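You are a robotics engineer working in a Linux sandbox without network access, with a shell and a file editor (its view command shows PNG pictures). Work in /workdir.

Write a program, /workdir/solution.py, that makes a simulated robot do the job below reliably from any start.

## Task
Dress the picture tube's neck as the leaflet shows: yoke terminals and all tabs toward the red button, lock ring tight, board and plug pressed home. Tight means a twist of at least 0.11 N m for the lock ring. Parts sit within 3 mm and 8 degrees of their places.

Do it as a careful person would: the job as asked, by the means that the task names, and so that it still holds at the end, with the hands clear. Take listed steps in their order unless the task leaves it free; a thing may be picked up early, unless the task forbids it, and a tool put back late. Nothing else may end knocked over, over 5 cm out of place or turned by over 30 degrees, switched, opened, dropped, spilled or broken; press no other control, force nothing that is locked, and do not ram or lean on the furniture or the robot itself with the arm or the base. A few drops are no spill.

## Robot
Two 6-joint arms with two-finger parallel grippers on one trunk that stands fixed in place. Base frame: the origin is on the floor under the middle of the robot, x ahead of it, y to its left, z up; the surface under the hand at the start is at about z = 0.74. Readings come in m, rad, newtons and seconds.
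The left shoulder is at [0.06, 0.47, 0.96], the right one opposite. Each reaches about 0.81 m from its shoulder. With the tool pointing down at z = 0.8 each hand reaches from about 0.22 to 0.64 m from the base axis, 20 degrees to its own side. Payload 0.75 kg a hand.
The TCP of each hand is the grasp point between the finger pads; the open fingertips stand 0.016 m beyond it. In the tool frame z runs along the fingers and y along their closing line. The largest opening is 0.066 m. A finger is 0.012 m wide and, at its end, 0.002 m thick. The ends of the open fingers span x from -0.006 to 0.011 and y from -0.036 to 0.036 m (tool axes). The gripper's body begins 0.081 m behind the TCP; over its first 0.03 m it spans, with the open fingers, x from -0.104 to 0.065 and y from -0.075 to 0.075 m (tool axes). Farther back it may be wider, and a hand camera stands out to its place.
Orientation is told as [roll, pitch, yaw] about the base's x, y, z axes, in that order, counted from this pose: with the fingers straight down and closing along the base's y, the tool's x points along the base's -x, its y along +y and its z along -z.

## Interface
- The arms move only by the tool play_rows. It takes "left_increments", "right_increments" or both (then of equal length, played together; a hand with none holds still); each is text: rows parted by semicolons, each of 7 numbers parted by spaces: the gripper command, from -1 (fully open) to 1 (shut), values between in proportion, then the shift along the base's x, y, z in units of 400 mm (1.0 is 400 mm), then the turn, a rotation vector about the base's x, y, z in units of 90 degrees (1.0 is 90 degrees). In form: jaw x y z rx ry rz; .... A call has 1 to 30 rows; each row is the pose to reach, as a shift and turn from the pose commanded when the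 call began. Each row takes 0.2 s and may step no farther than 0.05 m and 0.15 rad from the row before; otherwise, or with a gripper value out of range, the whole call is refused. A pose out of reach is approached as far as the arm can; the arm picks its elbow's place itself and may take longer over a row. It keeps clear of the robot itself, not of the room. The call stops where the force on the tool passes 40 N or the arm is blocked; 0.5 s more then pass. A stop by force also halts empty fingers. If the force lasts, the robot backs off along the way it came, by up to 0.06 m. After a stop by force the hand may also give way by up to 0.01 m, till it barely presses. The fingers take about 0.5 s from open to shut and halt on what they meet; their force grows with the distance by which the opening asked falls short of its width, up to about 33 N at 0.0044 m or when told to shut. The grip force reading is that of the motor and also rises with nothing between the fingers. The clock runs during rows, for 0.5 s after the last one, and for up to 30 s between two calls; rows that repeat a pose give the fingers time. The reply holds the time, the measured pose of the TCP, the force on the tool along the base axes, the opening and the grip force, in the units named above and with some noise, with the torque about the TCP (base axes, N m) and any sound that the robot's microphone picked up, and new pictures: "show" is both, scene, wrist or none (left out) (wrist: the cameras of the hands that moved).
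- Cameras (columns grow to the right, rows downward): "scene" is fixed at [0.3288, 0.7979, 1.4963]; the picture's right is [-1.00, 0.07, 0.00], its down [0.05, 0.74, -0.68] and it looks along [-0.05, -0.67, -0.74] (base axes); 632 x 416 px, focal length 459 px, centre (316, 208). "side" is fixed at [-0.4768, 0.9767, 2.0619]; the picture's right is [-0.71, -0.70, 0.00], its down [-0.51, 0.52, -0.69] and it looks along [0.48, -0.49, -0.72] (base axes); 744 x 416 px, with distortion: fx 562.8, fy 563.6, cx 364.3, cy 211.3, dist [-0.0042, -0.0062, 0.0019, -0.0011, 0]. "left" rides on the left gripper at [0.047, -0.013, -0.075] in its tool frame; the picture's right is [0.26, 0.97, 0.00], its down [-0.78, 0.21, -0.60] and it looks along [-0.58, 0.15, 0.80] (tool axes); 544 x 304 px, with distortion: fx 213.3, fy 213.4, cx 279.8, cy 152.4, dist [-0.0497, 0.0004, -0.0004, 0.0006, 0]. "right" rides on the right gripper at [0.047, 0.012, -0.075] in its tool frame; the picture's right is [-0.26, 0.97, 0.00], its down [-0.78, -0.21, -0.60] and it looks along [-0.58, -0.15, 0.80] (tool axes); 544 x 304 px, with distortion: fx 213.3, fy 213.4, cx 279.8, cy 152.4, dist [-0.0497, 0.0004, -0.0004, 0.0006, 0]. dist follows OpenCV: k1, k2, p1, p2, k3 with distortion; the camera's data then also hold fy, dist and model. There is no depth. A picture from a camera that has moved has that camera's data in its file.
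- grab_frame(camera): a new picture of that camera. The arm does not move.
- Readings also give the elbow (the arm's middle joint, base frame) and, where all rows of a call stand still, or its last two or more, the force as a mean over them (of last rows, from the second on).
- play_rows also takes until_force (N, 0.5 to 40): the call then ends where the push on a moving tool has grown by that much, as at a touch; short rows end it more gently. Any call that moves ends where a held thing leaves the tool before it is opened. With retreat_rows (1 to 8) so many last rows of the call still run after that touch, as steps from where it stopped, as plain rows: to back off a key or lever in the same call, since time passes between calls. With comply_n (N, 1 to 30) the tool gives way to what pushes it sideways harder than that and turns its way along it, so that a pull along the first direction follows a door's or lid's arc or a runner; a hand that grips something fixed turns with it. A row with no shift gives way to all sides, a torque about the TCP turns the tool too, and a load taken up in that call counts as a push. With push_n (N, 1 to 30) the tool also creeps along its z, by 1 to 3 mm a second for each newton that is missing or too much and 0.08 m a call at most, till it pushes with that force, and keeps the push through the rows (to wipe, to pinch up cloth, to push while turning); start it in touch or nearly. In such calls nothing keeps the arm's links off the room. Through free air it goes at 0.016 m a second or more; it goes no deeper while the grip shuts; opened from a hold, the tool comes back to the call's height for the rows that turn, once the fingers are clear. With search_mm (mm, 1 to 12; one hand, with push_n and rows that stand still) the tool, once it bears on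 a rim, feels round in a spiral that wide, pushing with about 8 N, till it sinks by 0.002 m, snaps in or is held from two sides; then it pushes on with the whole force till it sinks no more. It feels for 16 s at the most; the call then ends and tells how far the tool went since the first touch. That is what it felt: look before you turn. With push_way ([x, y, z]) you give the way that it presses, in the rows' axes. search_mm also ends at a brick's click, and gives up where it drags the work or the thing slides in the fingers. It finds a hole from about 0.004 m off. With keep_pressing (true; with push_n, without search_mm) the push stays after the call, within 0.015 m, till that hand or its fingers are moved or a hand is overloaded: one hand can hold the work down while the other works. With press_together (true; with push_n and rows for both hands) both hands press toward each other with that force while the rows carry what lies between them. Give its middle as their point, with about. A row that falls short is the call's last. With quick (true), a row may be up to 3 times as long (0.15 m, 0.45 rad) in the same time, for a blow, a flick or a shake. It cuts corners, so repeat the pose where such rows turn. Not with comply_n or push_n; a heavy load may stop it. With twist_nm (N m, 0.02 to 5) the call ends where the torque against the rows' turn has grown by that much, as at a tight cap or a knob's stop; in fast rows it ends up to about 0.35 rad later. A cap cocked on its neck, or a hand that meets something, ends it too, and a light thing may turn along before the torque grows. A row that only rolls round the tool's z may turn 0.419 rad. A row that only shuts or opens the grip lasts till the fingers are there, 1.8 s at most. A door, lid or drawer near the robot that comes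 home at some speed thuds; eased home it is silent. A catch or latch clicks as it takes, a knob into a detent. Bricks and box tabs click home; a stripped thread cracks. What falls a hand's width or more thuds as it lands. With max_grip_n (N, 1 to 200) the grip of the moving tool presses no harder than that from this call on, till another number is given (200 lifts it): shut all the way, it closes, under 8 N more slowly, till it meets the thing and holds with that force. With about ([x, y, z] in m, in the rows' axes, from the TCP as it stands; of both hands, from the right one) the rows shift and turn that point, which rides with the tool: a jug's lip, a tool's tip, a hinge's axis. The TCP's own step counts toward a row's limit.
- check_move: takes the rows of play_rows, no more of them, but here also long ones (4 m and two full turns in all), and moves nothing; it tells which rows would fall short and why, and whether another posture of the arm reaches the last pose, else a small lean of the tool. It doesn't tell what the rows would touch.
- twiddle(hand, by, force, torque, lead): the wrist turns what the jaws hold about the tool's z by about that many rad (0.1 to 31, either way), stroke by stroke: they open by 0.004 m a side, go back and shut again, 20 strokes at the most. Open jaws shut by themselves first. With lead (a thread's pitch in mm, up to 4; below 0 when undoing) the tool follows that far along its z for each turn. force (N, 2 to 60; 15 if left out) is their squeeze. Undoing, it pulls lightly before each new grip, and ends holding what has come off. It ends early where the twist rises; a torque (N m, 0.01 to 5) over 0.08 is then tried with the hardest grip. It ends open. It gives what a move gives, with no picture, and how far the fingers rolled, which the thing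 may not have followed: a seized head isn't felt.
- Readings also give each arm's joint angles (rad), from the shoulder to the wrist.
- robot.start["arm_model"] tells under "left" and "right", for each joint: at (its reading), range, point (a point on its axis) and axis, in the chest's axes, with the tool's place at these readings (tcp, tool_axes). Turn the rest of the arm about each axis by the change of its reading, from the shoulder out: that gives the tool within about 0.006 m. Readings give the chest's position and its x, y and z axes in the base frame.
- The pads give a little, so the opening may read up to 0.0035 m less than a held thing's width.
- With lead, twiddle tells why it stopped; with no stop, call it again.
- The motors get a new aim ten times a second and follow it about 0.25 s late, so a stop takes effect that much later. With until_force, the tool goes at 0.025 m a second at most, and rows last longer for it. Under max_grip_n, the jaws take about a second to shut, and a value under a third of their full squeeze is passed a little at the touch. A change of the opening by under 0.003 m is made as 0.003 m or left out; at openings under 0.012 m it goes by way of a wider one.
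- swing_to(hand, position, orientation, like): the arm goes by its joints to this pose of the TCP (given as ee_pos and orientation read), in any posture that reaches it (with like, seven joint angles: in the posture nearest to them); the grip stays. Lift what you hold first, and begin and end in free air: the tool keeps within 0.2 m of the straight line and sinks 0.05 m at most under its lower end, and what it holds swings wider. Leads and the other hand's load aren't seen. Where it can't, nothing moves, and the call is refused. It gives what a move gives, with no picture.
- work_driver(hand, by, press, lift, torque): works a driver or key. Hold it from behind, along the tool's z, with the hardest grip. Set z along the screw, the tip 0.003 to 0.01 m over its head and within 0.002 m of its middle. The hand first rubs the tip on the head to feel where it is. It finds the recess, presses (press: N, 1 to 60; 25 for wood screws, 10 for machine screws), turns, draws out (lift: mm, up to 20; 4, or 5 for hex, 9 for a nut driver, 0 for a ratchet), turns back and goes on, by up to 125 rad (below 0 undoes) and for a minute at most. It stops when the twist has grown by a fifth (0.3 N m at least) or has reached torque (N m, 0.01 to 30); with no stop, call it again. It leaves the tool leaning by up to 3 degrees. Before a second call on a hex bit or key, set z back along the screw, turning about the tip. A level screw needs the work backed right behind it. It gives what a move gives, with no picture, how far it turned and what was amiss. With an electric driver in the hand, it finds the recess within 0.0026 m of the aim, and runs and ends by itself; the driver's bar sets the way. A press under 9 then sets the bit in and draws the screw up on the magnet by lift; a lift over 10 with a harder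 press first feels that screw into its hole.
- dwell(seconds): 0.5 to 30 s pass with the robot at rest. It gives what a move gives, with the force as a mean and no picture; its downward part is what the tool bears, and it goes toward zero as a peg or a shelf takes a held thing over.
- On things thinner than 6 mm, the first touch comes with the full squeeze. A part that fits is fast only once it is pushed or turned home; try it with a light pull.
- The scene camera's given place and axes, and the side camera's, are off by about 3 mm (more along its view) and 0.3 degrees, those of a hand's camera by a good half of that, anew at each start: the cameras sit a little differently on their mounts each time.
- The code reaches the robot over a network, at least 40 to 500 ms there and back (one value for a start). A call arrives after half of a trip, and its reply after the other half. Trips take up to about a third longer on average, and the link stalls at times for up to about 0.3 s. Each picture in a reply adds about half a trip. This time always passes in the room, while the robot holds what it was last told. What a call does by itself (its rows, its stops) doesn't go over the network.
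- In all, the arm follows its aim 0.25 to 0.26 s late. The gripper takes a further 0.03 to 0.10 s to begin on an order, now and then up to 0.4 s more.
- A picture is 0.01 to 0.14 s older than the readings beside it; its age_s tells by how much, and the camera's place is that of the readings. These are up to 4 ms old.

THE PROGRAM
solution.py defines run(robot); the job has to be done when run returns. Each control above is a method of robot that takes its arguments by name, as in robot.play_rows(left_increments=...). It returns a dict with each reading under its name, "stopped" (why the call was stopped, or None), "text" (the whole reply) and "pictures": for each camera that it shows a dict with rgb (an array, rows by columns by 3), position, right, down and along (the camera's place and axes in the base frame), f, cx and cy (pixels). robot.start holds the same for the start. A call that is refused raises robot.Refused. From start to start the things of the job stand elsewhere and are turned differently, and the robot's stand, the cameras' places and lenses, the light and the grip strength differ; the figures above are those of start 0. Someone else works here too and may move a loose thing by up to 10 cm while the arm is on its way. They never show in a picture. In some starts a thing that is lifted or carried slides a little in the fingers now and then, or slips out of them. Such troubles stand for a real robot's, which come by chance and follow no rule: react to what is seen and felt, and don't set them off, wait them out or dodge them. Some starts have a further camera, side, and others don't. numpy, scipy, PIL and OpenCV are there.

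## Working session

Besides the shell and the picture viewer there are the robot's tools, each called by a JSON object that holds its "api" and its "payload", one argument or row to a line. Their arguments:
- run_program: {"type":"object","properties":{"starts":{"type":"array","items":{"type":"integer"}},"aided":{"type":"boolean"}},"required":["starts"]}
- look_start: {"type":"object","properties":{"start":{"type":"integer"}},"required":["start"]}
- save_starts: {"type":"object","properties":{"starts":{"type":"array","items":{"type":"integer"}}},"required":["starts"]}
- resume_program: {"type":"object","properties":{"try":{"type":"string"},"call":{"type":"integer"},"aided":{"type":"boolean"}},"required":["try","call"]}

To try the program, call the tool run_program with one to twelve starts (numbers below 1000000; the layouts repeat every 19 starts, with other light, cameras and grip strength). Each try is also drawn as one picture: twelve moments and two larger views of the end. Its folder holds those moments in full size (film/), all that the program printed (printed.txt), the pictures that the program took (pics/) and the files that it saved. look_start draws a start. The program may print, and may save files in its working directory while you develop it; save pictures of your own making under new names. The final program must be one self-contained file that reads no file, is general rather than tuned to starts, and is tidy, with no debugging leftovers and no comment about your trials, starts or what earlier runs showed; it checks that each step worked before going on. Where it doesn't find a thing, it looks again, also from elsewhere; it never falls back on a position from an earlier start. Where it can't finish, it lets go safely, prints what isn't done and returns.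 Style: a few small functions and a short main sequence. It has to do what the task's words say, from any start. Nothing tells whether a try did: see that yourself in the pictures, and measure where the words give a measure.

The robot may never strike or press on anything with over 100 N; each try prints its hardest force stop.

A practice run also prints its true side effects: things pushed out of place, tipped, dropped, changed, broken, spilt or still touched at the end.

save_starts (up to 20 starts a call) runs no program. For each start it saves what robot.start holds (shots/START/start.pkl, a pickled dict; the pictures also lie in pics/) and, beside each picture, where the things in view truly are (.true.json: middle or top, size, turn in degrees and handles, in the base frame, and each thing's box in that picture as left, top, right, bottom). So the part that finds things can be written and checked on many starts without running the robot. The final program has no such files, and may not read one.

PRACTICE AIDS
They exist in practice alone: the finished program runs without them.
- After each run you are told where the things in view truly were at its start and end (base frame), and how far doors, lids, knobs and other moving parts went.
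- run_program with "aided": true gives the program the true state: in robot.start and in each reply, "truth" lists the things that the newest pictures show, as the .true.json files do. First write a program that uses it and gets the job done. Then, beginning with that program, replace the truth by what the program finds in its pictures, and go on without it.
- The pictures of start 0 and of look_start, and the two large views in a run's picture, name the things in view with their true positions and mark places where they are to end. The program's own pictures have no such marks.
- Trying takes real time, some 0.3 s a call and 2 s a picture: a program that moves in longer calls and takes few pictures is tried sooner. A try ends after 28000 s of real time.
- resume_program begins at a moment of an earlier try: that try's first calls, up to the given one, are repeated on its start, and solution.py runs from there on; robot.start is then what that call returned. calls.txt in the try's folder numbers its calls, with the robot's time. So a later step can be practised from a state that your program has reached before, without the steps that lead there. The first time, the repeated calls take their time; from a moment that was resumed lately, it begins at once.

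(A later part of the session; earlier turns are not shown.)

```bash
cd /workdir; cat src/65_seat.py src/70_finish.py
```

```text
# ---------------------------------------------------------------- putting things on the neck

# How far above its seat a part comes to rest before it is screwed or pressed home.
STANDS_PROUD = {"lock ring": 6 * MM, "board": 1.5 * MM, "plug": 2.5 * MM}
SEATED = np.array([0.5 * MM, 0.5 * MM, 5 * MM, DEG, DEG, 0.5])
STACKED = SEATED * [1, 1, 0.1, 1, 1, 1]


def seat_for(bench, name):
    """Where the next part belongs: on the neck's axis, turned like the tube, on top of those before it."""
    heights = {"board": 174 * MM, "plug": 199 * MM}
    below = sum(38 * MM if mark.name == "yoke" else mark.shape.height for mark in bench.stack[1:])
    return bench.tube.pose @ frame(heights.get(name, 70 * MM + below) * Z)


def seats_for(bench, name):
    """The seat and the poses that are as good, given the part's symmetry; they are reached from above the whole stack.
    Where the neck is in the hand's way, the cushion may be let go a little higher, to slide down the rest."""
    seat, shape = seat_for(bench, name), SHAPES[name]
    room, slides = (25 * MM, np.array([[0], [15], [30], [45]]) * MM) if name == "cushion" else (12 * MM, np.zeros((1, 1)))
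    return Berths(name, seat @ frame(np.multiply.outer(slides, Z)) @ twins(name), slides[:, 0] / (28 * MM),
                  bench.top + room - seat[2, 3] - shape.points[:, 2].min() - slides, 24 * len(slides) - 12, True)


def mouth_height(bench, name):
    """How far above its seat a part meets what it has to fit on."""
    travels = {"cushion": 104 * MM, "yoke": 98 * MM, "board": 11.5 * MM, "plug": 8 * MM}
    return travels.get(name) or bench.stack[2].pose[2, 3] + SHAPES["yoke"].height - seat_for(bench, name)[2, 3]


def line_up(bench, arm, target, within, look):
    """Bring the held part to a pose by the tube, looking at both. Tells how far the tube is from its mapped place."""
    shift = np.zeros(3)
    for attempt in range(4):
        arm.settle(shifted(target(), shift) @ inverse(arm.grip), within)
        shift = bench.stack_shift(look(bench, arm))
        miss = offset(shifted(target(), shift), arm.pose @ arm.grip)
        print("   miss", miss * [1e3, 1e3, 1e3, 57, 57, 57], "shift", shift * 1e3)  # dev
        if length(miss[:2]) < within * (1 + attempt / 3) and abs(miss[2]) < 1.5 * MM and length(miss[3:]) < 2 * DEG:
            break
    return shift


def work_in(arm):
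    """Press the plug down harder and harder, while it sways round in level circles and twists a little to and fro."""
    plug, phases = arm.pose @ arm.grip, np.arange(1, 17) * np.pi / 4
    radii = 3.5 * MM * ramp(abs(phases - 2 * np.pi), 2 * np.pi, 1.5 * np.pi)
    sways = frame(radii[:, None] * turn(Z, phases)[..., 0], turn(Z, 2 * DEG * np.sin(phases / 2)))
    for newtons in range(4, 29, 4):
        gone = spot(arm.pose @ arm.grip - plug)
        tools = shifted(plug, (gone[2] - MM) * Z) @ sways @ inverse(arm.grip)
        if arm.snapped or length(gone[:2]) > 5 * MM or not arm.play([arm.pressing(q, newtons) for q in arm.near(tools)]):
            break
        print("   work", newtons, arm.reply[arm.name + "_force"], spot(arm.pose @ arm.grip - plug) * 1e3, arm.snapped, plug_truth(arm))  # dev
    arm.ease()


def enter(bench, arm, above, clear):
    """Start the held part on what it fits on. Where it catches, draw back and aim again, at last nearer and farther."""
    mouth, first = mouth_height(bench, arm.held), arm.grip
    for beyond, radius in np.array([(0, 1.5), (0, 2), (2, 2.3), (-2, 2.3)]) * MM:
        aside = beyond * unit(np.cross(arm.pose[:3, 1], Z))
        shift = aside + line_up(bench, arm, lambda: shifted(above(mouth + 2 * MM), aside), 0.9 * MM, glance)
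        if arm.held == "plug":
            arm.go(shifted(above(mouth - 1.5 * MM), shift) @ inverse(arm.grip), 0.5 * MM, free=False)
            print("   touch", plug_truth(arm))  # dev
            work_in(arm)
        else:
            arm.wiggle(shifted(above(mouth - 6.5 * MM), shift) @ inverse(arm.grip), radius)
        view = glance(bench, arm)
        share, grip = grip_seen(bench, view, SLIP * [0.3, 0.3, 0.3, 0.5, 1, 1], (3, 2))
        miss = offset(shifted(above(mouth), bench.stack_shift(view)), arm.pose @ steadied(arm, grip))
        print("   entered", miss * [1e3, 1e3, 1e3, 57, 57, 57], "share", round(share, 2), "tipped %.1f" % (gap(grip, arm.grip)[1] / DEG), arm.reply[arm.name + "_force"])  # dev
        inside = share > 0.27 and miss[2] < -4 * MM and length(miss[3:5]) < 7 * DEG
        if arm.held == "plug":
            inside = arm.snapped or inside and miss[2] < -5 * MM and length(miss[:2]) < 3 * MM
        if inside:
            return shift
        arm.go(shifted(arm.pose, (clear - mouth - min(miss[2], -7 * MM)) * Z), 3 * MM)
        feel_grip(bench, arm)
        if gap(first, arm.grip)[1] > 6 * DEG:
            break
    raise BadGrip(f"the {arm.held} does not go on")


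def press(arm, most):
    """Press straight down, harder and harder, till a part is heard to snap in."""
    place = arm.pose
    q = arm.near(shifted(place, -2 * MM * Z))
    for newtons in range(8, most + 1, 4):
        if arm.snapped or gap(arm.pose, place)[0] > 8 * MM or not arm.play([arm.pressing(q, newtons)] * 4):
            break
        print("   press", newtons, arm.reply[arm.name + "_force"], (spot(arm.pose) - spot(place)) * 1e3, arm.snapped)  # dev
    arm.ease()


def thread_on(bench, arm):
    """Lower the held part on to the neck, let go of it there and see that it sits right."""
    name, arm.snapped = arm.held, False
    seats = seats_for(bench, name)
    berth = inverse(seats.poses[0, 0]) @ carry_to(bench, arm, seats)
    spin, clear = frame(0 * Z, berth[:3, :3]), seats.rise.max() - 6 * MM

    def above(height):
        return shifted(seat_for(bench, name) @ spin, height * Z)

    shift = line_up(bench, arm, lambda: above(clear), 1.5 * MM, feel_grip)
    if name != "cushion":
        shift = enter(bench, arm, above, clear)
    if name != "plug":
        end = above(max(1.5 * MM + overhang(arm), 0.5 * MM, STANDS_PROUD.get(name, 0), berth[2, 3]))
        arm.go(shifted(end, shift) @ inverse(arm.grip), 4 * MM)
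        print("   down", offset(end, arm.pose @ arm.grip) * [1e3, 1e3, 1e3, 57, 57, 57], "%.1f" % (overhang(arm) * 1e3), arm.reply[arm.name + "_force"])  # dev
    if name in PUSH_FITS:
        press(arm, 28)
    let_go(arm)
    home = name in PUSH_FITS and arm.snapped
    mark = bench.add(bench.stack, name, above(0 if home else STANDS_PROUD.get(name, 0)), SEATED)
    mark.home = home
    arm.go(shifted(arm.pose, 15 * MM * Z))
    view = glance(bench, arm)
    withdraw(bench, arm)
    glance(bench, arm)
    if not home:
        confirm(bench, mark, view)


def shoulder_covered(bench, view):
    """The cushion does not stand out from the dark funnel, but it hides the tube's light shoulder."""
    tube = inverse(view.pose) @ bench.tube.pose
    points = apply(tube, Pipe.circle(24 * MM, 73 * MM, 2 * MM))
    rgb, seen = view.sample(view.project(points)[None])
    rgb = rgb[0, seen[0] & (cast(points, [(SHAPES["tube"], tube)])[0] > 1)]
    print("   shoulder", len(rgb), likeness(rgb, "glass").mean())  # dev
    return len(rgb) > 25 and likeness(rgb, "glass").mean() < 0.2


def sits_right(bench, mark, view):
    """Whether the uppermost part is seen at its seat. A sighting beside the seat is not carried over to the next look."""
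    if mark.name == "cushion":
        return view and shoulder_covered(bench, view)
    period = 2 * np.pi if mark.name == "board" else mark.shape.period
    spin = wrap(heading(mark.pose) - heading(bench.tube.pose), period) if period else 0
    miss = spot(mark.pose - mark.expected)
    print("   seated", miss * 1e3, "tilt %.1f spin %.1f" % (slant(mark.pose) / DEG, spin / DEG), np.array([s.share for s in mark.sightings]))  # dev
    if length(miss) > 2.8 * MM:
        mark.reset(mark.expected)
    return sum(sighting.share for sighting in mark.sightings) > 0.7 * (mark.name == "plug") and abs(spin) < 4.5 * DEG


def confirm(bench, mark, view=None):
    """See that the uppermost part sits right, if need be from other sides. If it does not, it counts as loose."""
    sides = [(0.7, 35), (-0.7, 55), (1.6, 55), (-1.6, 35), (0, 65)]
    while not sits_right(bench, mark, view):
        if not sides:
            bench.loose.append(bench.stack.pop())
            raise Trouble(f"the {mark.name} is not seen to sit right")
        side, slope = sides.pop(0)
        view = inspect(bench, mark.middle, 0.14, heading(bench.tube.pose) + side, slope * DEG)
    mark.spread = SEATED if mark.name in STANDS_PROUD else STACKED


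def plan_for(bench, name):
    """The best plan to take a part of this kind, and the way stations if it has to be laid down in between."""
    seats, onward = seats_for(bench, name), {}
    marks = [mark for mark in bench.loose if mark.name == name]
    marks = [mark for mark in marks if bench.on_neck(mark.pose)] or marks
    plan = min((best_grasp(bench, mark, mark.pose, seats, onward) for mark in marks), key=lambda plan: plan.cost)
    stations = None
    for mark in marks if plan.cost > 2 else ():
        berths = way_stations(bench, mark, seats)
        ferry = best_grasp(bench, mark, mark.pose, berths, {})
        print("   direct", plan.cost, "ferry", ferry.cost, len(berths.poses), time.process_time())  # dev
        if ferry.cost + 1 < plan.cost:
            plan, stations = ferry, berths
    if not plan.arm:
        stations = Tippings(bench, name, marks[0])
        plan = best_grasp(bench, marks[0], marks[0].pose, stations, {}, 1200, askew=name == "plug")
        print("   tipping", plan.cost, time.process_time())  # dev
    return plan, stations


def fetch(bench, name):
    """Take a part of this kind in a way that lets it be fitted, and tell which arm has it."""
    def doubtful():
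        return [mark for mark in bench.loose if mark.name == name and not mark.examined and
                (bench.setbacks or name in PUSH_FITS or mark.spread is LOOSE)]

    for mark in bench.loose:
        mark.examined &= not (bench.setbacks and mark.name == name)
    for _ in range(6):
        for mark in doubtful():
            examine(bench, mark)
        mind_tall(bench)
        if name in bench.missing():
            search(bench, name, bench.last_seen)
            if name in bench.missing():
                raise Lost(f"the {name} is nowhere to be seen")
        if doubtful():
            continue
        plan, stations = plan_for(bench, name)
        if not plan.arm:
            raise Trouble(f"no way is found to bring the {name} to the neck")
        take(bench, plan)
        if not stations:
            return plan.arm
        mind_tall(bench)
        put_down(bench, plan.arm, stations)
    raise Trouble(f"the {name} is not to be had")


# ---------------------------------------------------------------- screwing down and pressing home

PRESS = 15  # newtons on the lock ring; without them the yoke turns along before the ring is tight
TWIST = 0.15  # N m
LOST_MOTION = 2 * DEG
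WIDE = 0.054


def come_down(bench, tools, costs, height, opening):
    """Bring a hand down the neck's axis, in the best of some poses round a point at this height. Tells which, and where."""
    def poses(arm, level):
        return raised(arm, bench.tube.pose @ frame((height - bench.tube.pose[2, 3]) * Z) @ tools, level - height)

    levels = (bench.top + 20 * MM, bench.top + 8 * MM, height)
    effort, q = map(np.array, zip(*(through(arm, *(poses(arm, level) for level in levels)) for arm in bench.arms)))
    best, _ = cheapest(effort + costs + [[length(arm.shoulder - bench.tube.middle)] for arm in bench.arms],
                       lambda i: tightness(bench, bench.arms[i[0]], q[i], None, None, 3 * MM, 14 * MM))
    if best is None:
        raise Trouble("no hand gets over the neck")
    arm = bench.arms[best[0]]
    arm.open_to(opening)
    travel(bench, arm, q[best][0])
    for level in levels[1:]:
        shift = bench.stack_shift(glance(bench, arm))
        arm.settle(goal := shifted(poses(arm, level)[best[1]], shift))
    return arm, goal


def stroke(arm, place, angle, newtons, **options):
    """Grip the lock ring and turn it clockwise, pressing on it. Tells the twist read at the end, or None after a stop."""
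    def here(rise):
        return arm.tool_at(np.append(arm.near(shifted(place, rise * Z))[:5], arm.q[5]))

    arm.roll(-arm.side * angle / 2)
    arm.settle(here(0))
    arm.open_to(0)
    if abs(arm.width - 0.041) > 3 * MM:
        arm.open_to(WIDE)
        raise Trouble("the fingers did not close on the lock ring")
    path = np.linspace(arm.q, arm.q + arm.side * angle * np.eye(6)[5], 3 + int(abs(angle) / 0.13))
    arm.play([arm.pressing(path[0], newtons)] * 3)
    done = arm.play([arm.pressing(q, newtons) for q in (*path, path[-1])], **options)
    print("   stroke %.0f" % (angle / DEG), done, "rolled %.0f" % (arm.side * (arm.q[5] - path[0, 5]) / DEG), arm.reply[arm.name + "_force"], arm.reply[arm.name + "_ft_torque"], arm.width, "tip %.1f" % (spot(arm.pose @ frame(FINGERTIP))[2] * 1e3), truth_of(arm, ["yoke", "lock"]))  # dev
    twist = arm.reply[arm.name + "_ft_torque"][2] if done else None
    arm.ease()
    arm.open_to(WIDE)
    arm.go(here(2 * MM))
    return twist


def screw_down(arm, place):
    """Turn the lock ring till the twist rises. A last tug has to read clearly more than the friction of turning it."""
    running = []
    for _ in range(14):
        if (twist := stroke(arm, place, 2.9, PRESS, twist_nm=TWIST)) is not None:
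            running.append(twist)
        elif any((stroke(arm, place, 7 * DEG, PRESS) or 0) > np.median(running[:5] or TWIST) + TWIST for _ in range(3)):
            return
    raise Trouble("the lock ring does not get tight")


def tab_error(bench):
    """How far the terminals and tabs stand clockwise from the red button: the middle of their range."""
    angles = [wrap(heading(bench.tube.pose) - heading(mark.pose)) for mark in bench.stack if mark.name in ("yoke", *MAGNETS)]
    beside = wrap(np.array(angles) - angles[0])
    return angles[0] + (beside.min() + beside.max()) / 2


def turn_marks(marks, angle):
    for mark in marks:
        mark.reset(mark.pose @ upright(0 * Z, angle))


def follow_tab(bench, arm, place):
    """From over the lock ring, find the uppermost tab by its colour. If it has gone far, so has all under it."""
    top, angles = bench.stack[-2], np.arange(-180, 180) * DEG
    for side in (0, 2.1, -2.1):
        arm.roll(wrap(arm.joints_for(place @ upright(0 * Z, side + tab_error(bench)))[5]))
        view = arm.look()
        points = apply(inverse(view.pose) @ top.pose, turn(Z, angles) @ (np.array([29, 0, 3]) * MM))
        rgb, seen = view.sample(view.project(points)[None])
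        scores = ndimage.uniform_filter1d((likeness(rgb, "yellow") * seen)[0], 21, mode="wrap")
        print("   tabs", side, round(scores.max(), 2), angles[scores.argmax()] / DEG)  # dev
        if scores.max() > 0.6:
            angle = angles[scores.argmax()]
            return turn_marks(bench.stack[2:-1], angle * (abs(angle) > 12 * DEG))
    raise Trouble("the tabs are not to be seen")


def follow_yoke(bench):
    """Measure the heading of the yoke's terminals from the side. The rings are clamped to it and have turned as it has."""
    yoke = bench.stack[2]
    before = heading(yoke.pose)
    yoke.reset(yoke.pose)
    for side in (-0.5, 0.5, -1, 1):
        if len(yoke.sightings) < 2:
            inspect(bench, spot(bench.tube.pose) + 0.13 * Z, 0.15, before + side, 30 * DEG)
    if not yoke.sightings:
        raise Trouble("the yoke's terminals are not to be seen")
    turn_marks(bench.stack[3:-1], heading(yoke.pose) - before)


def tighten(bench, mark):
    """Screw the lock ring tight. Where the yoke and the rings have gone along, turn them back by it, with no press."""
    seat = bench.stack[-2].expected[2, 3] + bench.stack[-2].shape.height
    plumb = frame(0 * Z, hand_axes(np.pi)) @ frame(-FINGERTIP * Z)
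    for attempt in range(6):
        arm, place = come_down(bench, plumb[None], 0, seat + 7 * MM, WIDE)
        if mark.home:
            back = np.clip(-tab_error(bench), -2.8, 2.8)
            stroke(arm, place, back + np.sign(back) * LOST_MOTION, 0)
            turn_marks(bench.stack[2:-1], -back)
        else:
            screw_down(arm, place)
            mark.reset(frame([*mark.pose[:2, 3], seat], mark.pose[:3, :3]))
            mark.home = True
        follow_tab(bench, arm, place)
        arm.go(raised(arm, arm.pose, bench.top - seat + 3 * MM), 6 * MM)
        follow_yoke(bench)
        print("   tight", (mark.pose[2, 3] - seat) * 1e3, tab_error(bench) / DEG, np.array([heading(inverse(m.pose) @ bench.tube.pose) / DEG for m in bench.stack[2:]]), [len(m.sightings) for m in bench.stack], truth_of(bench, ["yoke"]))  # dev
        mark.home = mark.pose[2, 3] < seat + 3 * MM
        if mark.home and abs(tab_error(bench)) < (2 + attempt / 2) * DEG:
            return
    raise Trouble("the lock ring is not down, or the tabs do not come to the red button")


def press_home(bench, mark):
    """Press the board or the plug down with shut fingertips till it snaps in."""
    if mark.home:
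        return
    yaws, leans = (grid.ravel() for grid in np.meshgrid(YAWS, LEANS[abs(LEANS) < 25 * DEG]))
    corners = FINGERTIP + 5 * MM * np.outer(np.sign(leans.round(6)), X)
    costs = (leans / (24 * DEG)) ** 2 + np.sin(yaws) ** 2 * (abs(leans) > DEG) + 0.1 * np.cos(yaws)
    arm, _ = come_down(bench, frame(0 * Z, hand_axes(yaws, leans)) @ frame(-corners), costs, bench.top + 1.5 * MM, 0)
    arm.snapped = False
    press(arm, 44)
    mark.home = arm.snapped
    mark.reset(seat_for(bench, mark.name) @ upright(0 * Z, heading(mark.pose) - heading(bench.tube.pose)))
    withdraw(bench, arm)
    for side in () if mark.home else (-0.7, 0.7, 1.6):
        inspect(bench, mark.middle, 0.14, heading(bench.tube.pose) + side, 25 * DEG)
    if not mark.home and not (mark.sightings and mark.pose[2, 3] < mark.expected[2, 3] + 0.8 * MM):
        mark.reset(shifted(mark.expected, STANDS_PROUD[mark.name] * Z))
        confirm(bench, mark)
        raise Trouble(f"the {mark.name} does not go home")


# ---------------------------------------------------------------- the job

FINISH = {"lock ring": tighten, "board": press_home, "plug": press_home}


def recover(bench):
    """Get the hands into free air. A part that has slipped out over the neck may have dropped to its seat."""
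    for arm in bench.arms:
        name, place = arm.held, arm.pose @ arm.grip
        if arm.width < 3 * MM:
            arm.held = None
        for height in (0.05, 0.08, 0.1) if bench.stack else ():
            if arm.pose[2, 3] < MAT + height or clearance(bench, arm, arm.q, arm.width) < 12 * MM:
                withdraw(bench, arm)
        if name and not arm.held:
            arm.open_to(OPEN)
            bench.last_seen = np.append(place[:2, 3], MAT)
            if bench.on_neck(place):
                seat = shifted(seat_for(bench, name), STANDS_PROUD.get(name, 0) * Z)
                confirm(bench, bench.add(bench.stack, name, seat, SEATED))


def place_part(bench, name):
    """Get a part of this kind to its seat, from wherever it is now."""
    arm = next((arm for arm in bench.arms if arm.held), None) or fetch(bench, name)
    try:
        thread_on(bench, arm)
    except BadGrip:
        lay_aside(bench, arm)
        raise


def fit_part(bench, index):
    """Fit the part with this place in the order. After a setback, take stock and try again."""
    name = ORDER[index]
    for bench.setbacks in range(10):
        try:
            recover(bench)
            if len(bench.stack) < index + 2:
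                place_part(bench, name)
            if name in FINISH:
                FINISH[name](bench, bench.stack[-1])
            return
        except Trouble as trouble:
            print(f"Setback: {trouble}.")
    raise Trouble(f"the {name} could not be fitted")


def stand_clear(bench):
    """Lay down what the hands still hold, and take them away."""
    for step in (recover, lay_down_all, park):
        try:
            step(bench)
        except Trouble as trouble:
            print(f"While standing clear: {trouble}.")


def lay_down_all(bench):
    for arm in bench.arms:
        if arm.held:
            lay_aside(bench, arm)


def run(robot):
    bench, fitted = Bench(robot), 0
    try:
        survey(bench)
        for fitted in range(len(ORDER)):
            fit_part(bench, fitted)
        print("The neck is dressed.")
    except (Trouble, Lost) as trouble:
        print(f"Stopped: {trouble}. Not done: {', '.join(ORDER[fitted:])}.")
    stand_clear(bench)
```

```bash
cd /workdir; cat src/50_bench.py src/55_ways.py
```

```text
# ---------------------------------------------------------------- the bench

ORDER = ["cushion", "yoke", "red ring", "red ring", "spacer", "blue ring", "blue ring", "spacer",
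         "yellow ring", "yellow ring", "lock ring", "board", "plug"]
MAGNETS = ["red ring", "blue ring", "yellow ring"]
ON_RESTS = {"cushion", "spacer", *MAGNETS}
TILE = 0.1
TILES = np.array(list(itertools.product(np.arange(0.23, 0.6, TILE), np.arange(-0.55, 0.7, TILE), [MAT])))
# Where a ring that has fallen may lean on the tube.
LEANING = [upright((x * MM, y * MM, 30 * MM), yaw * DEG) @ frame(0 * Z, turn(Y, 52 * DEG)) for x, y, yaw in
           ((72, -35, 0), (72, 35, 0), (56, 72, 45), (25, 89, 90), (-25, 89, 90), (-56, 72, 135))]
LEANING += [upright(0 * Z, np.pi) @ pose for pose in LEANING]


class Bench:
    """What stands where, as far as the cameras have shown it."""

    def __init__(self, robot):
        self.robot = robot
        self.arms = [Arm(robot, name) for name in ("left", "right")]
        self.marks, self.loose, self.stack = [], [], []
        self.fixtures = [(PLATFORM, frame())] + [(ARM_BASE, frame(arm.shoulder)) for arm in self.arms]
        self.rough, self.setbacks, self.last_seen = True, 0, TILES.mean(0)

    @property
    def tube(self):
        return next((mark for mark in self.stack + self.loose if mark.name == "tube"), None)

    @property
    def top(self):
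        return max(mark.pose[2, 3] + mark.shape.height for mark in self.stack)

    @property
    def tall(self):
        """The loose parts that a hand could knock over."""
        return [mark for mark in self.loose if mark.name == "yoke"]

    def on_neck(self, pose):
        return length(spot(pose - self.tube.pose)[:2]) < 20 * MM

    def missing(self):
        found = [mark.name for mark in self.loose + self.stack] + [arm.held for arm in self.arms]
        return [name for name in dict.fromkeys(["tube"] + ORDER) if found.count(name) < (["tube"] + ORDER).count(name)]

    def standing(self, without=None):
        """Shapes and poses of all that stands on the table."""
        things = [(mark.shape, mark.pose) for mark in self.loose + self.stack if mark is not without]
        return things + self.fixtures + ([(SURROUNDINGS, frame(spot(self.tube.pose)))] if self.tube else [])

    def room_at(self, place, without=None):
        """How far a place on the table is from the nearest thing."""
        return min(shape.distance(pose, place[None] + 5 * MM * Z)[0] for shape, pose in self.standing(without))

    def scenery(self, view, without=None):
        """The same in a camera's frame, with what its hand holds."""
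        camera, arm = inverse(view.pose), view.arm
        held = [(SHAPES[arm.held], inverse(arm.eye) @ arm.grip)] if arm and arm.held else []
        return [(shape, camera @ pose) for shape, pose in self.standing(without)] + held

    def add(self, group, name, pose, spread, sightings=()):
        mark = Mark(name, pose, pose, spread, [s for s in sightings if s.arm])
        self.marks.append(mark)
        group.append(mark)
        return mark

    def update(self, *views):
        self.marks = [mark for mark in self.marks if mark.sightings or mark in self.loose + self.stack]
        adjust(self.arms, self.marks, 4 if self.rough else 2)
        for view in (view for view in views if view.arm):
            view.pose = view.arm.camera_at(view.q)
        for mark in self.loose:
            if mark.spread is LOOSE and len(mark.sightings) > 2 and not self.rough:
                mark.lay_flat()

    def slide(self, view, name, pose, reach, step=20 * DEG):
        """Scores by colours for a thing near a pose, for each way of turning it, and its poses."""
        shape, camera = SHAPES[name], inverse(view.pose)
        plane = frame(spot(pose @ frame(shape.level * Z)))
        period = 2 * np.pi if name == "plug" else shape.period
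        yaws = wrap(np.arange(0, period - 1e-6, step), period) if period else np.zeros(1)
        scores, poses = match(view, shape, camera @ plane @ upright(0 * Z, yaws) @ inverse(plane) @ pose, camera @ plane, reach)
        return scores, view.pose @ poses

    def best_slide(self, *arguments):
        return max(zip(*self.slide(*arguments)), key=lambda found: found[0])

    def measure(self, view, name, pose, others, flat):
        """Fit a thing that stands near a pose to a picture."""
        spread = [4 * MM, 4 * MM, 2 * MM, 2 * DEG, 2 * DEG, 10 * DEG] if flat else \
            [4 * MM, 4 * MM, 8 * MM, 8 * DEG, 8 * DEG, 10 * DEG]
        level = inverse(pose) @ frame(spot(pose @ frame(SHAPES[name].level * Z)))
        sighting = fit(view, SHAPES[name], inverse(view.pose) @ pose, spread, level, others)
        return sighting if sighting and sighting.share > 0.5 else None

    def recheck(self, view, mark):
        """Measure a loose thing anew, turn it the way that the pictures favour, or strike it off if it is gone."""
        others = self.scenery(view, mark)
        seen = share_seen(view, mark.shape, mark.pose, others)
        if seen < 0.55:
            return
        scores, poses = self.slide(view, mark.name, mark.pose, 45 * MM if self.rough else 9 * MM)
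        mark.votes = 0.8 * mark.votes + scores * (seen / length(spot(view.pose) - mark.middle)) ** 3
        best = 0 if mark.examined else mark.votes.argmax()
        flat = mark.spread is FLAT and not self.rough
        if scores[best] > 0.2 and (sighting := self.measure(view, mark.name, poses[best], others, flat)):
            if gap(mark.pose, poses[best])[1] > 30 * DEG:
                self.rough or print("   turned", mark.name, round(scores[best], 2), gap(mark.pose, poses[best])[1] / DEG)  # dev
                mark.reset(poses[best])
                mark.votes = np.roll(mark.votes, -best)
            mark.note(sighting)
        elif seen > 0.9 and scores.max() < 0.15 and not self.rough:
            self.loose.remove(mark)
            print("   lost", mark.name, scores.max())  # dev

    def observe(self, view):
        """Take in a hand's picture: measure the things in it anew, and look for those that are missing.
        Of the parts on the neck only the yoke and the uppermost are measured."""
        for mark in list(self.loose):
            self.recheck(view, mark)
        for mark in self.stack:
            wanted = mark.name in ("tube", "yoke") or mark is self.stack[-1]
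            if wanted and length(spot(view.pose) - mark.middle) < 0.4:
                if sighting := self.measure(view, mark.name, mark.pose, self.scenery(view, mark), True):
                    mark.note(sighting)
        self.update(view)
        for mark in self.loose:
            if not self.rough and mark.seen_in(view) and length(mark.sightings[-1].misfit(view, mark.pose)) > 12:
                print("   shifted", mark.name, length(mark.sightings[-1].misfit(view, mark.pose)))  # dev
                mark.sightings, mark.spread, mark.examined = mark.sightings[-1:], LOOSE, False
                self.update(view)
        wanted = [name for name in self.missing() if not self.rough or name in ["tube", *MAGNETS]]
        self.discover([view], wanted + [mark.name for mark in self.tall if not mark.seen_in(view) and not self.rough])
        return view

    def stack_shift(self, view):
        """How far beside its mapped place the tube with its parts stands, going by this picture alone."""
        slopes, errors = [np.diag(1 / np.array([1.2, 1.2, 0.8])) / MM], [np.zeros(3)]
        for mark in self.stack:
            for s in (s for s in mark.sightings if s.q is view.q):
                errors.append(s.misfit(view, mark.pose))
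                slopes.append(s.slope[:, :3] @ mark.pose[:3, :3].T)
                VERBOSE and print("      ", mark.name, round(s.share, 2), errors[-1] @ errors[-1])  # dev
        return -np.linalg.lstsq(np.vstack(slopes), np.concatenate(errors), rcond=None)[0]

    def candidates(self, view, name):
        """Poses anywhere in a picture where the colours suggest a thing."""
        starts = [(frame(tile + 8 * MM * Z * (name in ON_RESTS)) @ lying(name), TILE / 2) for tile in TILES
                  if not self.tube or length(tile - self.tube.middle) < 0.55]
        if self.setbacks and name in ON_RESTS:
            starts += [(self.tube.pose @ pose, TILE / 4) for pose in LEANING]
        for pose, reach in starts:
            if not view.arm or length(spot(pose - view.pose)) < 0.43:
                score, pose = self.best_slide(view, name, pose, reach, np.pi)
                for _ in range(2 * (score > 0.25)):
                    score, pose = self.best_slide(view, name, pose, SHAPES[name].size / 4 + 3 * MM)
                if score > 0.4 and share_seen(view, SHAPES[name], pose, self.scenery(view)) > 0.8:
                    yield pose

    def discover(self, views, names):
        """Search whole pictures for things. The tall yoke is believed first, then what the pictures agree on best."""
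        finds = []
        for view, name in itertools.product(views, names if self.tube else {"tube"} & {*names}):
            for pose in self.candidates(view, name):
                if not any(name == find[1] and length(spot(pose - find[2])) < 10 * MM for find in finds):
                    scores = [self.best_slide(other, name, pose, 12 * MM)[0] for other in views
                              if share_seen(other, SHAPES[name], pose, self.scenery(other)) > 0.7]
                    finds += [(sum(scores) / (len(scores) + 0.2), name, pose, view)]
        wanted = set(names)
        for score, name, pose, view in sorted(finds, key=lambda find: (find[1] != "yoke", -find[0])):
            taken = any(length((mark.middle - spot(pose))[:2]) < max(mark.shape.radius, SHAPES[name].radius) / 2
                        for mark in self.loose + self.stack)
            stale = [mark for mark in self.tall if mark.name == name]
            if score > 0.33 and name in wanted and not taken and all(gap(mark.pose, pose)[0] < 0.13 for mark in stale):
                if sighting := self.measure(view, name, pose, self.scenery(view, *stale), False):
                    self.loose = [mark for mark in self.loose if mark not in stale]
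                    self.add(self.loose, name, pose, FLAT if self.rough else LOOSE, [sighting])
                    wanted -= {name} - {*self.missing()}
                    self.rough or print("   found", name, round(score, 2), spot(pose) * 1e3, heading(pose) / DEG)  # dev
                    self.update(*views)

    def fit_together(self, views, mark, pose):
        """Fit a thing to several pictures: how much they bear it out, its pose, and the sightings."""
        for _ in range(3):
            pairs = [(view, sighting) for view in views
                     if (sighting := self.measure(view, mark.name, pose, self.scenery(view, mark), False))]
            errors, slopes = linearise(lambda steps: np.hstack(
                [steps / LOOSE] + [sighting.misfit(view, pose @ nudge(steps)) for view, sighting in pairs]), 6)
            pose = pose @ nudge(-np.linalg.lstsq(slopes, errors, rcond=None)[0])
        support = sum(s.count * s.share ** 0.5 / np.hypot(1, length(s.misfit(view, pose)) / 20) for view, s in pairs)
        return support, pose, [sighting for _, sighting in pairs]

    def identify(self, views, mark):
        """Settle how a thing lies by trying every way on close pictures."""
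        shape, middle, eyes = mark.shape, mark.middle, np.array([spot(view.pose) for view in views])
        for axes, reach in ((attitudes(mark.name)[::5], 35 * MM), (attitudes(mark.name), 7 * MM)):
            scores, rays = 0, []
            for view in views:
                camera = inverse(view.pose)
                score, poses = match(view, shape, camera @ frame(middle, axes) @ frame(-shape.level * Z),
                                     camera @ frame(middle), reach)
                scores = scores + score / len(views)
                rays.append(unit(spot(poses @ frame(shape.level * Z))) @ camera[:3, :3])
            across = np.eye(3) - np.einsum("vgi,vgj->gvij", rays, rays)
            middles = middle + np.linalg.solve(across.sum(1) + 0.01 * np.eye(3),
                                               np.einsum("gvij,vj->gi", across, eyes - middle)[..., None])[..., 0]
            middle = middles[scores.argmax()]
        starts = [mark.pose]
        for i in np.argsort(-scores)[:60]:
            pose = frame(middles[i], axes[i]) @ frame(-shape.level * Z)
            starts += [pose] * all(gap(pose, other)[1] > 30 * DEG for other in starts)
        trials = [self.fit_together(views, mark, pose) for pose in starts[:10]]
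        VERBOSE and print("   identify", [(round(t[0]), round(t[1][2, 2], 1)) for t in trials])  # dev
        _, mark.pose, mark.sightings = max(trials, key=lambda trial: trial[0])
        if mark.name == "board":
            flips = mark.pose @ upright(0 * Z, np.array([0, np.pi]))
            pose = max(flips, key=lambda pose: sum(pads_seen(view, pose) for view in views))
            print("   pads", [round(sum(pads_seen(view, pose) for view in views), 2) for pose in flips])  # dev
            _, mark.pose, mark.sightings = self.fit_together(views, mark, pose)
        mark.expected, mark.spread = mark.pose, LOOSE
        self.update()

    def review(self, views):
        """Measure everything again, now that the arms' errors are roughly known. Forget what only one picture shows."""
        self.update(*views)
        self.rough = False
        for mark in self.marks:
            mark.sightings = []
        for mark in self.loose:
            for view in views:
                others = self.scenery(view, mark)
                if share_seen(view, mark.shape, mark.pose, others) > 0.55:
                    mark.sightings += filter(None, [self.measure(view, mark.name, mark.pose, others, mark.spread is FLAT)])
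        self.loose = [mark for mark in self.loose if mark.sightings]
        self.update()


# ---------------------------------------------------------------- ways through the room

PARK = np.array([-0.1, -0.39, 1.8, 0, 1.73, 0])
# Where the left hand goes to see the table from a safe height: x, y, yaw and lean. The right hand mirrors it.
STATIONS = [(0.32, 0.42, 0, -20), (0.40, 0.40, -70, -15), (0.30, 0.30, 40, -15), (0.36, 0.24, -30, -25),
            (0.42, 0.28, -120, -5), (0.33, 0.14, -60, 0), (0.29, 0.15, 10, -10), (0.28, 0.05, -10, 0)]
SWEEP = np.array([0.6, 0.6, 0.5, 0.2, 0.2, 0.12])  # about how far the hand moves for a radian of each joint
DETOURS = np.array([[swivel, -rise, -bend, 0, 0, 0] for swivel in (0, -0.15, 0.15)
                    for rise, bend in ((0.15, 0), (0.3, 0), (0.5, 0), (0.3, -0.2), (0.5, -0.4), (0.1, 0.2))])


def headroom(bench, points):
    """How far points are from the table and the job board on it."""
    height = points[:, 2] - LEVELS.min()
    return np.minimum(height, JOB_BOARD.distance(frame(spot(bench.tube.pose)), points)) if bench.tube else height


def clearance(bench, arm, q, opening=None, without=None):
    """The least room that the arm has at any of these joint readings; with an opening, its fingers and load as well."""
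    tool, (elbow, wrist, _) = arm.tool_at(q), arm.links(q)
    groups = [(apply(tool, HAND.points), 2 * MM), (np.linspace(elbow, wrist, 8), 42 * MM)]
    if opening is not None:
        groups.append((apply(tool, fingers(opening).points), 0))
        if arm.held and arm.held != without:
            groups.append((apply(tool @ arm.grip, SHAPES[arm.held].points), 0))
    points = np.concatenate([group.reshape(-1, 3) for group, _ in groups])
    margins = np.concatenate([np.full(group.size // 3, margin) for group, margin in groups])
    least = (headroom(bench, points) - margins + 3 * MM * (margins == 0)).min()
    for shape, pose in bench.standing(without):
        near = length(points - spot(pose)) < shape.size + 0.08
        if near.any():
            least = min(least, (shape.distance(pose, points[near]) - margins[near]).min())
    return least


def legs(a, b):
    """The way from a to b in pairs of joint readings. A wrist passes its straight position while no other joint moves."""
    if a[4] * b[4] > 0:
        return [(a, b)]
    straight, bend = a + (b - a) * a[4] / (a[4] - b[4]), 0.22 * np.sign(b[4]) * np.eye(6)[4]
    return list(itertools.pairwise([a, straight - bend, straight + bend, b]))


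def stretch(a, b):
    """Joint readings, close together, on the way from a to b."""
    return np.concatenate([np.linspace(a, b, 3 + int(abs(b - a) @ SWEEP / 0.02)) for a, b in legs(a, b)])


def route(bench, arm, goal):
    """Joint readings by way of which the arm gets to its goal with room to spare, or None."""
    @functools.cache
    def room(q):
        return clearance(bench, arm, np.array(q), arm.width)

    def detours(q):
        lifted = arm.joints_for(shifted(arm.tool_at(q), np.outer([0.04, 0.08, 0.14, 0.2], Z)), q[3])
        options = [*lifted, *(q + DETOURS), np.r_[q[0], PARK[1:3], q[3:]], PARK]
        return [q] + [option for option in options if arm.room(option) > 0 and room(tuple(option)) > 25 * MM]

    @functools.cache
    def clear(a, b):
        path = stretch(np.array(a), np.array(b))
        near_end = min(room(a), room(b), 26 * MM) - 4 * MM
        return clearance(bench, arm, path[1:-1], arm.width) > near_end and \
            (len(path) < 10 or clearance(bench, arm, path[4:-4], arm.width) > 18 * MM)

    routes = [np.array([arm.q, a, b, goal]) for a, b in itertools.product(detours(arm.q), detours(goal))]
    for stops in sorted(routes, key=lambda stops: (abs(np.diff(stops, axis=0)) @ SWEEP).sum()):
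        if all(clear(*map(tuple, stops[i:i + 2])) for i in (0, 2, 1)):
            return stops[1:]
    return None


def swing_along(arm, goal):
    """Swing to the goal, in shorter parts where the tool would stray far from the straight line."""
    if abs(goal - arm.q).max() < 0.03:
        return
    path = spot(arm.forward(np.linspace(arm.q, goal, 20)))
    straight = np.linspace(path[0], path[-1], len(path))
    if length(path - straight).max() > 0.13 or path[:, 2].min() < straight[:, 2].min() - 0.025:
        swing_along(arm, (arm.q + goal) / 2)
        swing_along(arm, goal)
    elif not arm.swing(goal):
        raise Trouble(f"the {arm.name} arm was stopped: {arm.reply['stopped']}")


def travel(bench, arm, goal):
    """Take an arm to these joint readings, with the other one out of the way."""
    for other in bench.arms:
        if other is not arm and abs(other.q - PARK).max() > 0.1 and goal is not PARK:
            travel(bench, other, PARK)
    stops = route(bench, arm, goal)
    if stops is None:
        raise Trouble(f"the {arm.name} arm finds no free way")
    for stop in stops:
        for _, end in legs(arm.q, stop):
            swing_along(arm, end)


def park(bench):
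    for arm in bench.arms:
        travel(bench, arm, PARK)


def awkwardness(arm, q):
    """A cost for joint readings: high near the limits and near a straight wrist, endless past them."""
    room, bend = arm.room(q), abs(q[..., 4])
    return np.where((room > 0.03) & (bend > 0.15), ramp(room, 0.2, 0) ** 2 + ramp(bend, 0.45, 0.15) ** 2, np.inf)


def cheapest(costs, surcharge, tries=400):
    """Index and amount of the lowest cost, counting a surcharge that is dear to work out. The index may be None."""
    best, least = None, np.inf
    for flat in np.argsort(costs, axis=None)[:tries]:
        index = np.unravel_index(flat, costs.shape)
        if costs[index] >= least - 0.05:
            break
        if (total := costs[index] + surcharge(index)) < least:
            best, least = index, total
    return best, least


def unless(good):
    return 0.0 if good else np.inf


def tightness(bench, arm, q, opening, without, least, roomy):
    """A cost for joint readings that bring the hand close to things, endless where the fingers have less than least."""
    slack = clearance(bench, arm, q, opening, without) - least
    if slack < 0:
        return np.inf
    room = clearance(bench, arm, q, None, without)
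    return 2 * ramp(slack, 1.5 * MM, 0) + 2 * ramp(room, roomy, 3 * MM) ** 2 + unless(room > 3 * MM)


def inspect(bench, point, distance, toward, slope, arms=None):
    """Look at a point, as nearly as can be from this distance, from the side given by a heading and at a slope."""
    arms = arms or bench.arms
    yaws, leans, farther = np.meshgrid(np.arange(0, 360, 15) * DEG, np.arange(-36, 50, 12) * DEG, [0, 0.03, 0.06, 0.1])
    sight, axes = unit(np.array([-0.27, 0, 1])), hand_axes(yaws, leans)
    q = np.array([arm.joints_for(frame(point, axes) @ frame(-spot(arm.eye) - np.multiply.outer(distance + farther, sight)))
                  for arm in arms])
    wanted = -turn(Z, toward) @ turn(Y, np.pi / 2 - slope) @ Z
    costs = 3 * angle_between(axes @ sight, wanted) ** 2 + 6 * farther + [
        awkwardness(arm, its) + 0.5 * (abs(arm.q - PARK).max() < 0.1) for arm, its in zip(arms, q)]
    best, _ = cheapest(costs, lambda i: unless(clearance(bench, arms[i[0]], q[i], arms[i[0]].width) > 20 * MM))
    if best is None:
        return None
    travel(bench, arms[best[0]], q[best])
    return bench.observe(arms[best[0]].look())


# ---------------------------------------------------------------- looking for things

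def glance(bench, arm):
    return bench.observe(arm.look())


def examine(bench, mark):
    """Look at a loose thing closely from three sides and settle how it lies. It is struck off if it is not there."""
    first, apart = np.pi / 2 * np.sign(mark.middle[1]), 2.1
    if bench.tube.shape.distance(bench.tube.pose, mark.middle[None])[0] < 20 * MM and not bench.on_neck(mark.pose):
        first, apart = np.arctan2(*(mark.middle - bench.tube.middle)[1::-1]), 0.9
    views = [inspect(bench, mark.middle, 0.11 + 0.7 * mark.shape.size, first + side * apart, 60 * DEG) for side in (0, 1, -1)]
    views, mark.examined = [view for view in views if view], True
    if mark in bench.loose and views:
        bench.update(*views)
        bench.identify(views, mark)
        fitted = any(other.name == mark.name and length(other.middle - mark.middle) < 2 * MM for other in bench.stack)
        if fitted or len(mark.sightings) < len(views) / 2:
            bench.loose.remove(mark)
        print("   examined", mark.name, spot(mark.pose) * 1e3, "slant %.0f" % (slant(mark.pose) / DEG), [round(s.share, 2) for s in mark.sightings])  # dev


def search(bench, name, around):
    """Look over the table bit by bit, outward from a point, till no thing of this kind is missing."""
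    tube, known = spot(bench.tube.pose), list(bench.loose)
    grid = [tube + (x, y, 0) for x in np.arange(-0.2, 0.21, 0.05) for y in np.arange(-0.45, 0.46, 0.05)]
    grid = [place for place in grid if bench.room_at(place) > -3 * MM]
    for side in (0, np.pi):
        places = sorted(grid, key=lambda place: length(place - around))
        while places and name in bench.missing():
            place = places.pop(0)
            if view := inspect(bench, place, 0.24, np.arctan2(*(place - tube)[1::-1]) + side, 70 * DEG):
                places = [place for place in places if length(place - spot(view.pose)) > 0.31 or
                          share_seen(view, SHAPES[name], frame(place) @ lying(name), bench.scenery(view)) < 0.9]
                for mark in [mark for mark in bench.loose if mark.name == name and mark not in known]:
                    examine(bench, mark)


def mind_tall(bench):
    """Before a hand goes low, see from a safe height that nothing tall has been moved."""
    for mark in bench.tall:
        inspect(bench, mark.middle, 0.22, np.pi, 70 * DEG)
        search(bench, mark.name, mark.middle)


def scan(bench, arm):
    """Pictures of an arm's half of the table from a safe height."""
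    views = []
    for x, y, yaw, lean in STATIONS:
        swing_along(arm, arm.joints_for(frame((x, -arm.side * y, 0.99), hand_axes(-arm.side * yaw * DEG, lean * DEG))))
        views.append(glance(bench, arm))
    swing_along(arm, PARK)
    return views


def survey(bench):
    """Map the table, and learn the arms' reading errors on the way."""
    park(bench)
    bench.discover([View(bench.robot.grab_frame(camera="scene")["pictures"]["scene"])], ["tube"])
    views = [view for arm in bench.arms for view in scan(bench, arm)]
    bench.review(views)
    bench.discover(views, bench.missing() + ["holder"])
    bench.review(views)
    if not bench.tube:
        raise Lost("the picture tube is not to be seen")
    bench.stack.append(bench.loose.pop(bench.loose.index(bench.tube)))
    for arm, (side, slope) in itertools.product(bench.arms, ((0.2, 30), (1.2, 55), (2, 35))):
        inspect(bench, spot(bench.tube.pose) + 0.13 * Z, 0.2, np.pi + arm.side * side, slope * DEG, [arm])
    for name in bench.missing():
        search(bench, name, spot(bench.tube.pose) + 0.2 * X)
    for mark in [mark for mark in bench.loose if mark.name == "plug"]:
        examine(bench, mark)
    for mark in list(bench.loose):
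        if mark.name in ON_RESTS and mark.pose[2, 3] > MAT + 4 * MM:
            bench.fixtures.append((REST, upright([*mark.pose[:2, 3], LEVELS[1]], heading(bench.tube.pose))))
        elif mark.name == "holder":
            bench.fixtures.append((mark.shape, upright([*mark.pose[:2, 3], MAT], heading(mark.pose))))
            bench.loose.remove(mark)
```

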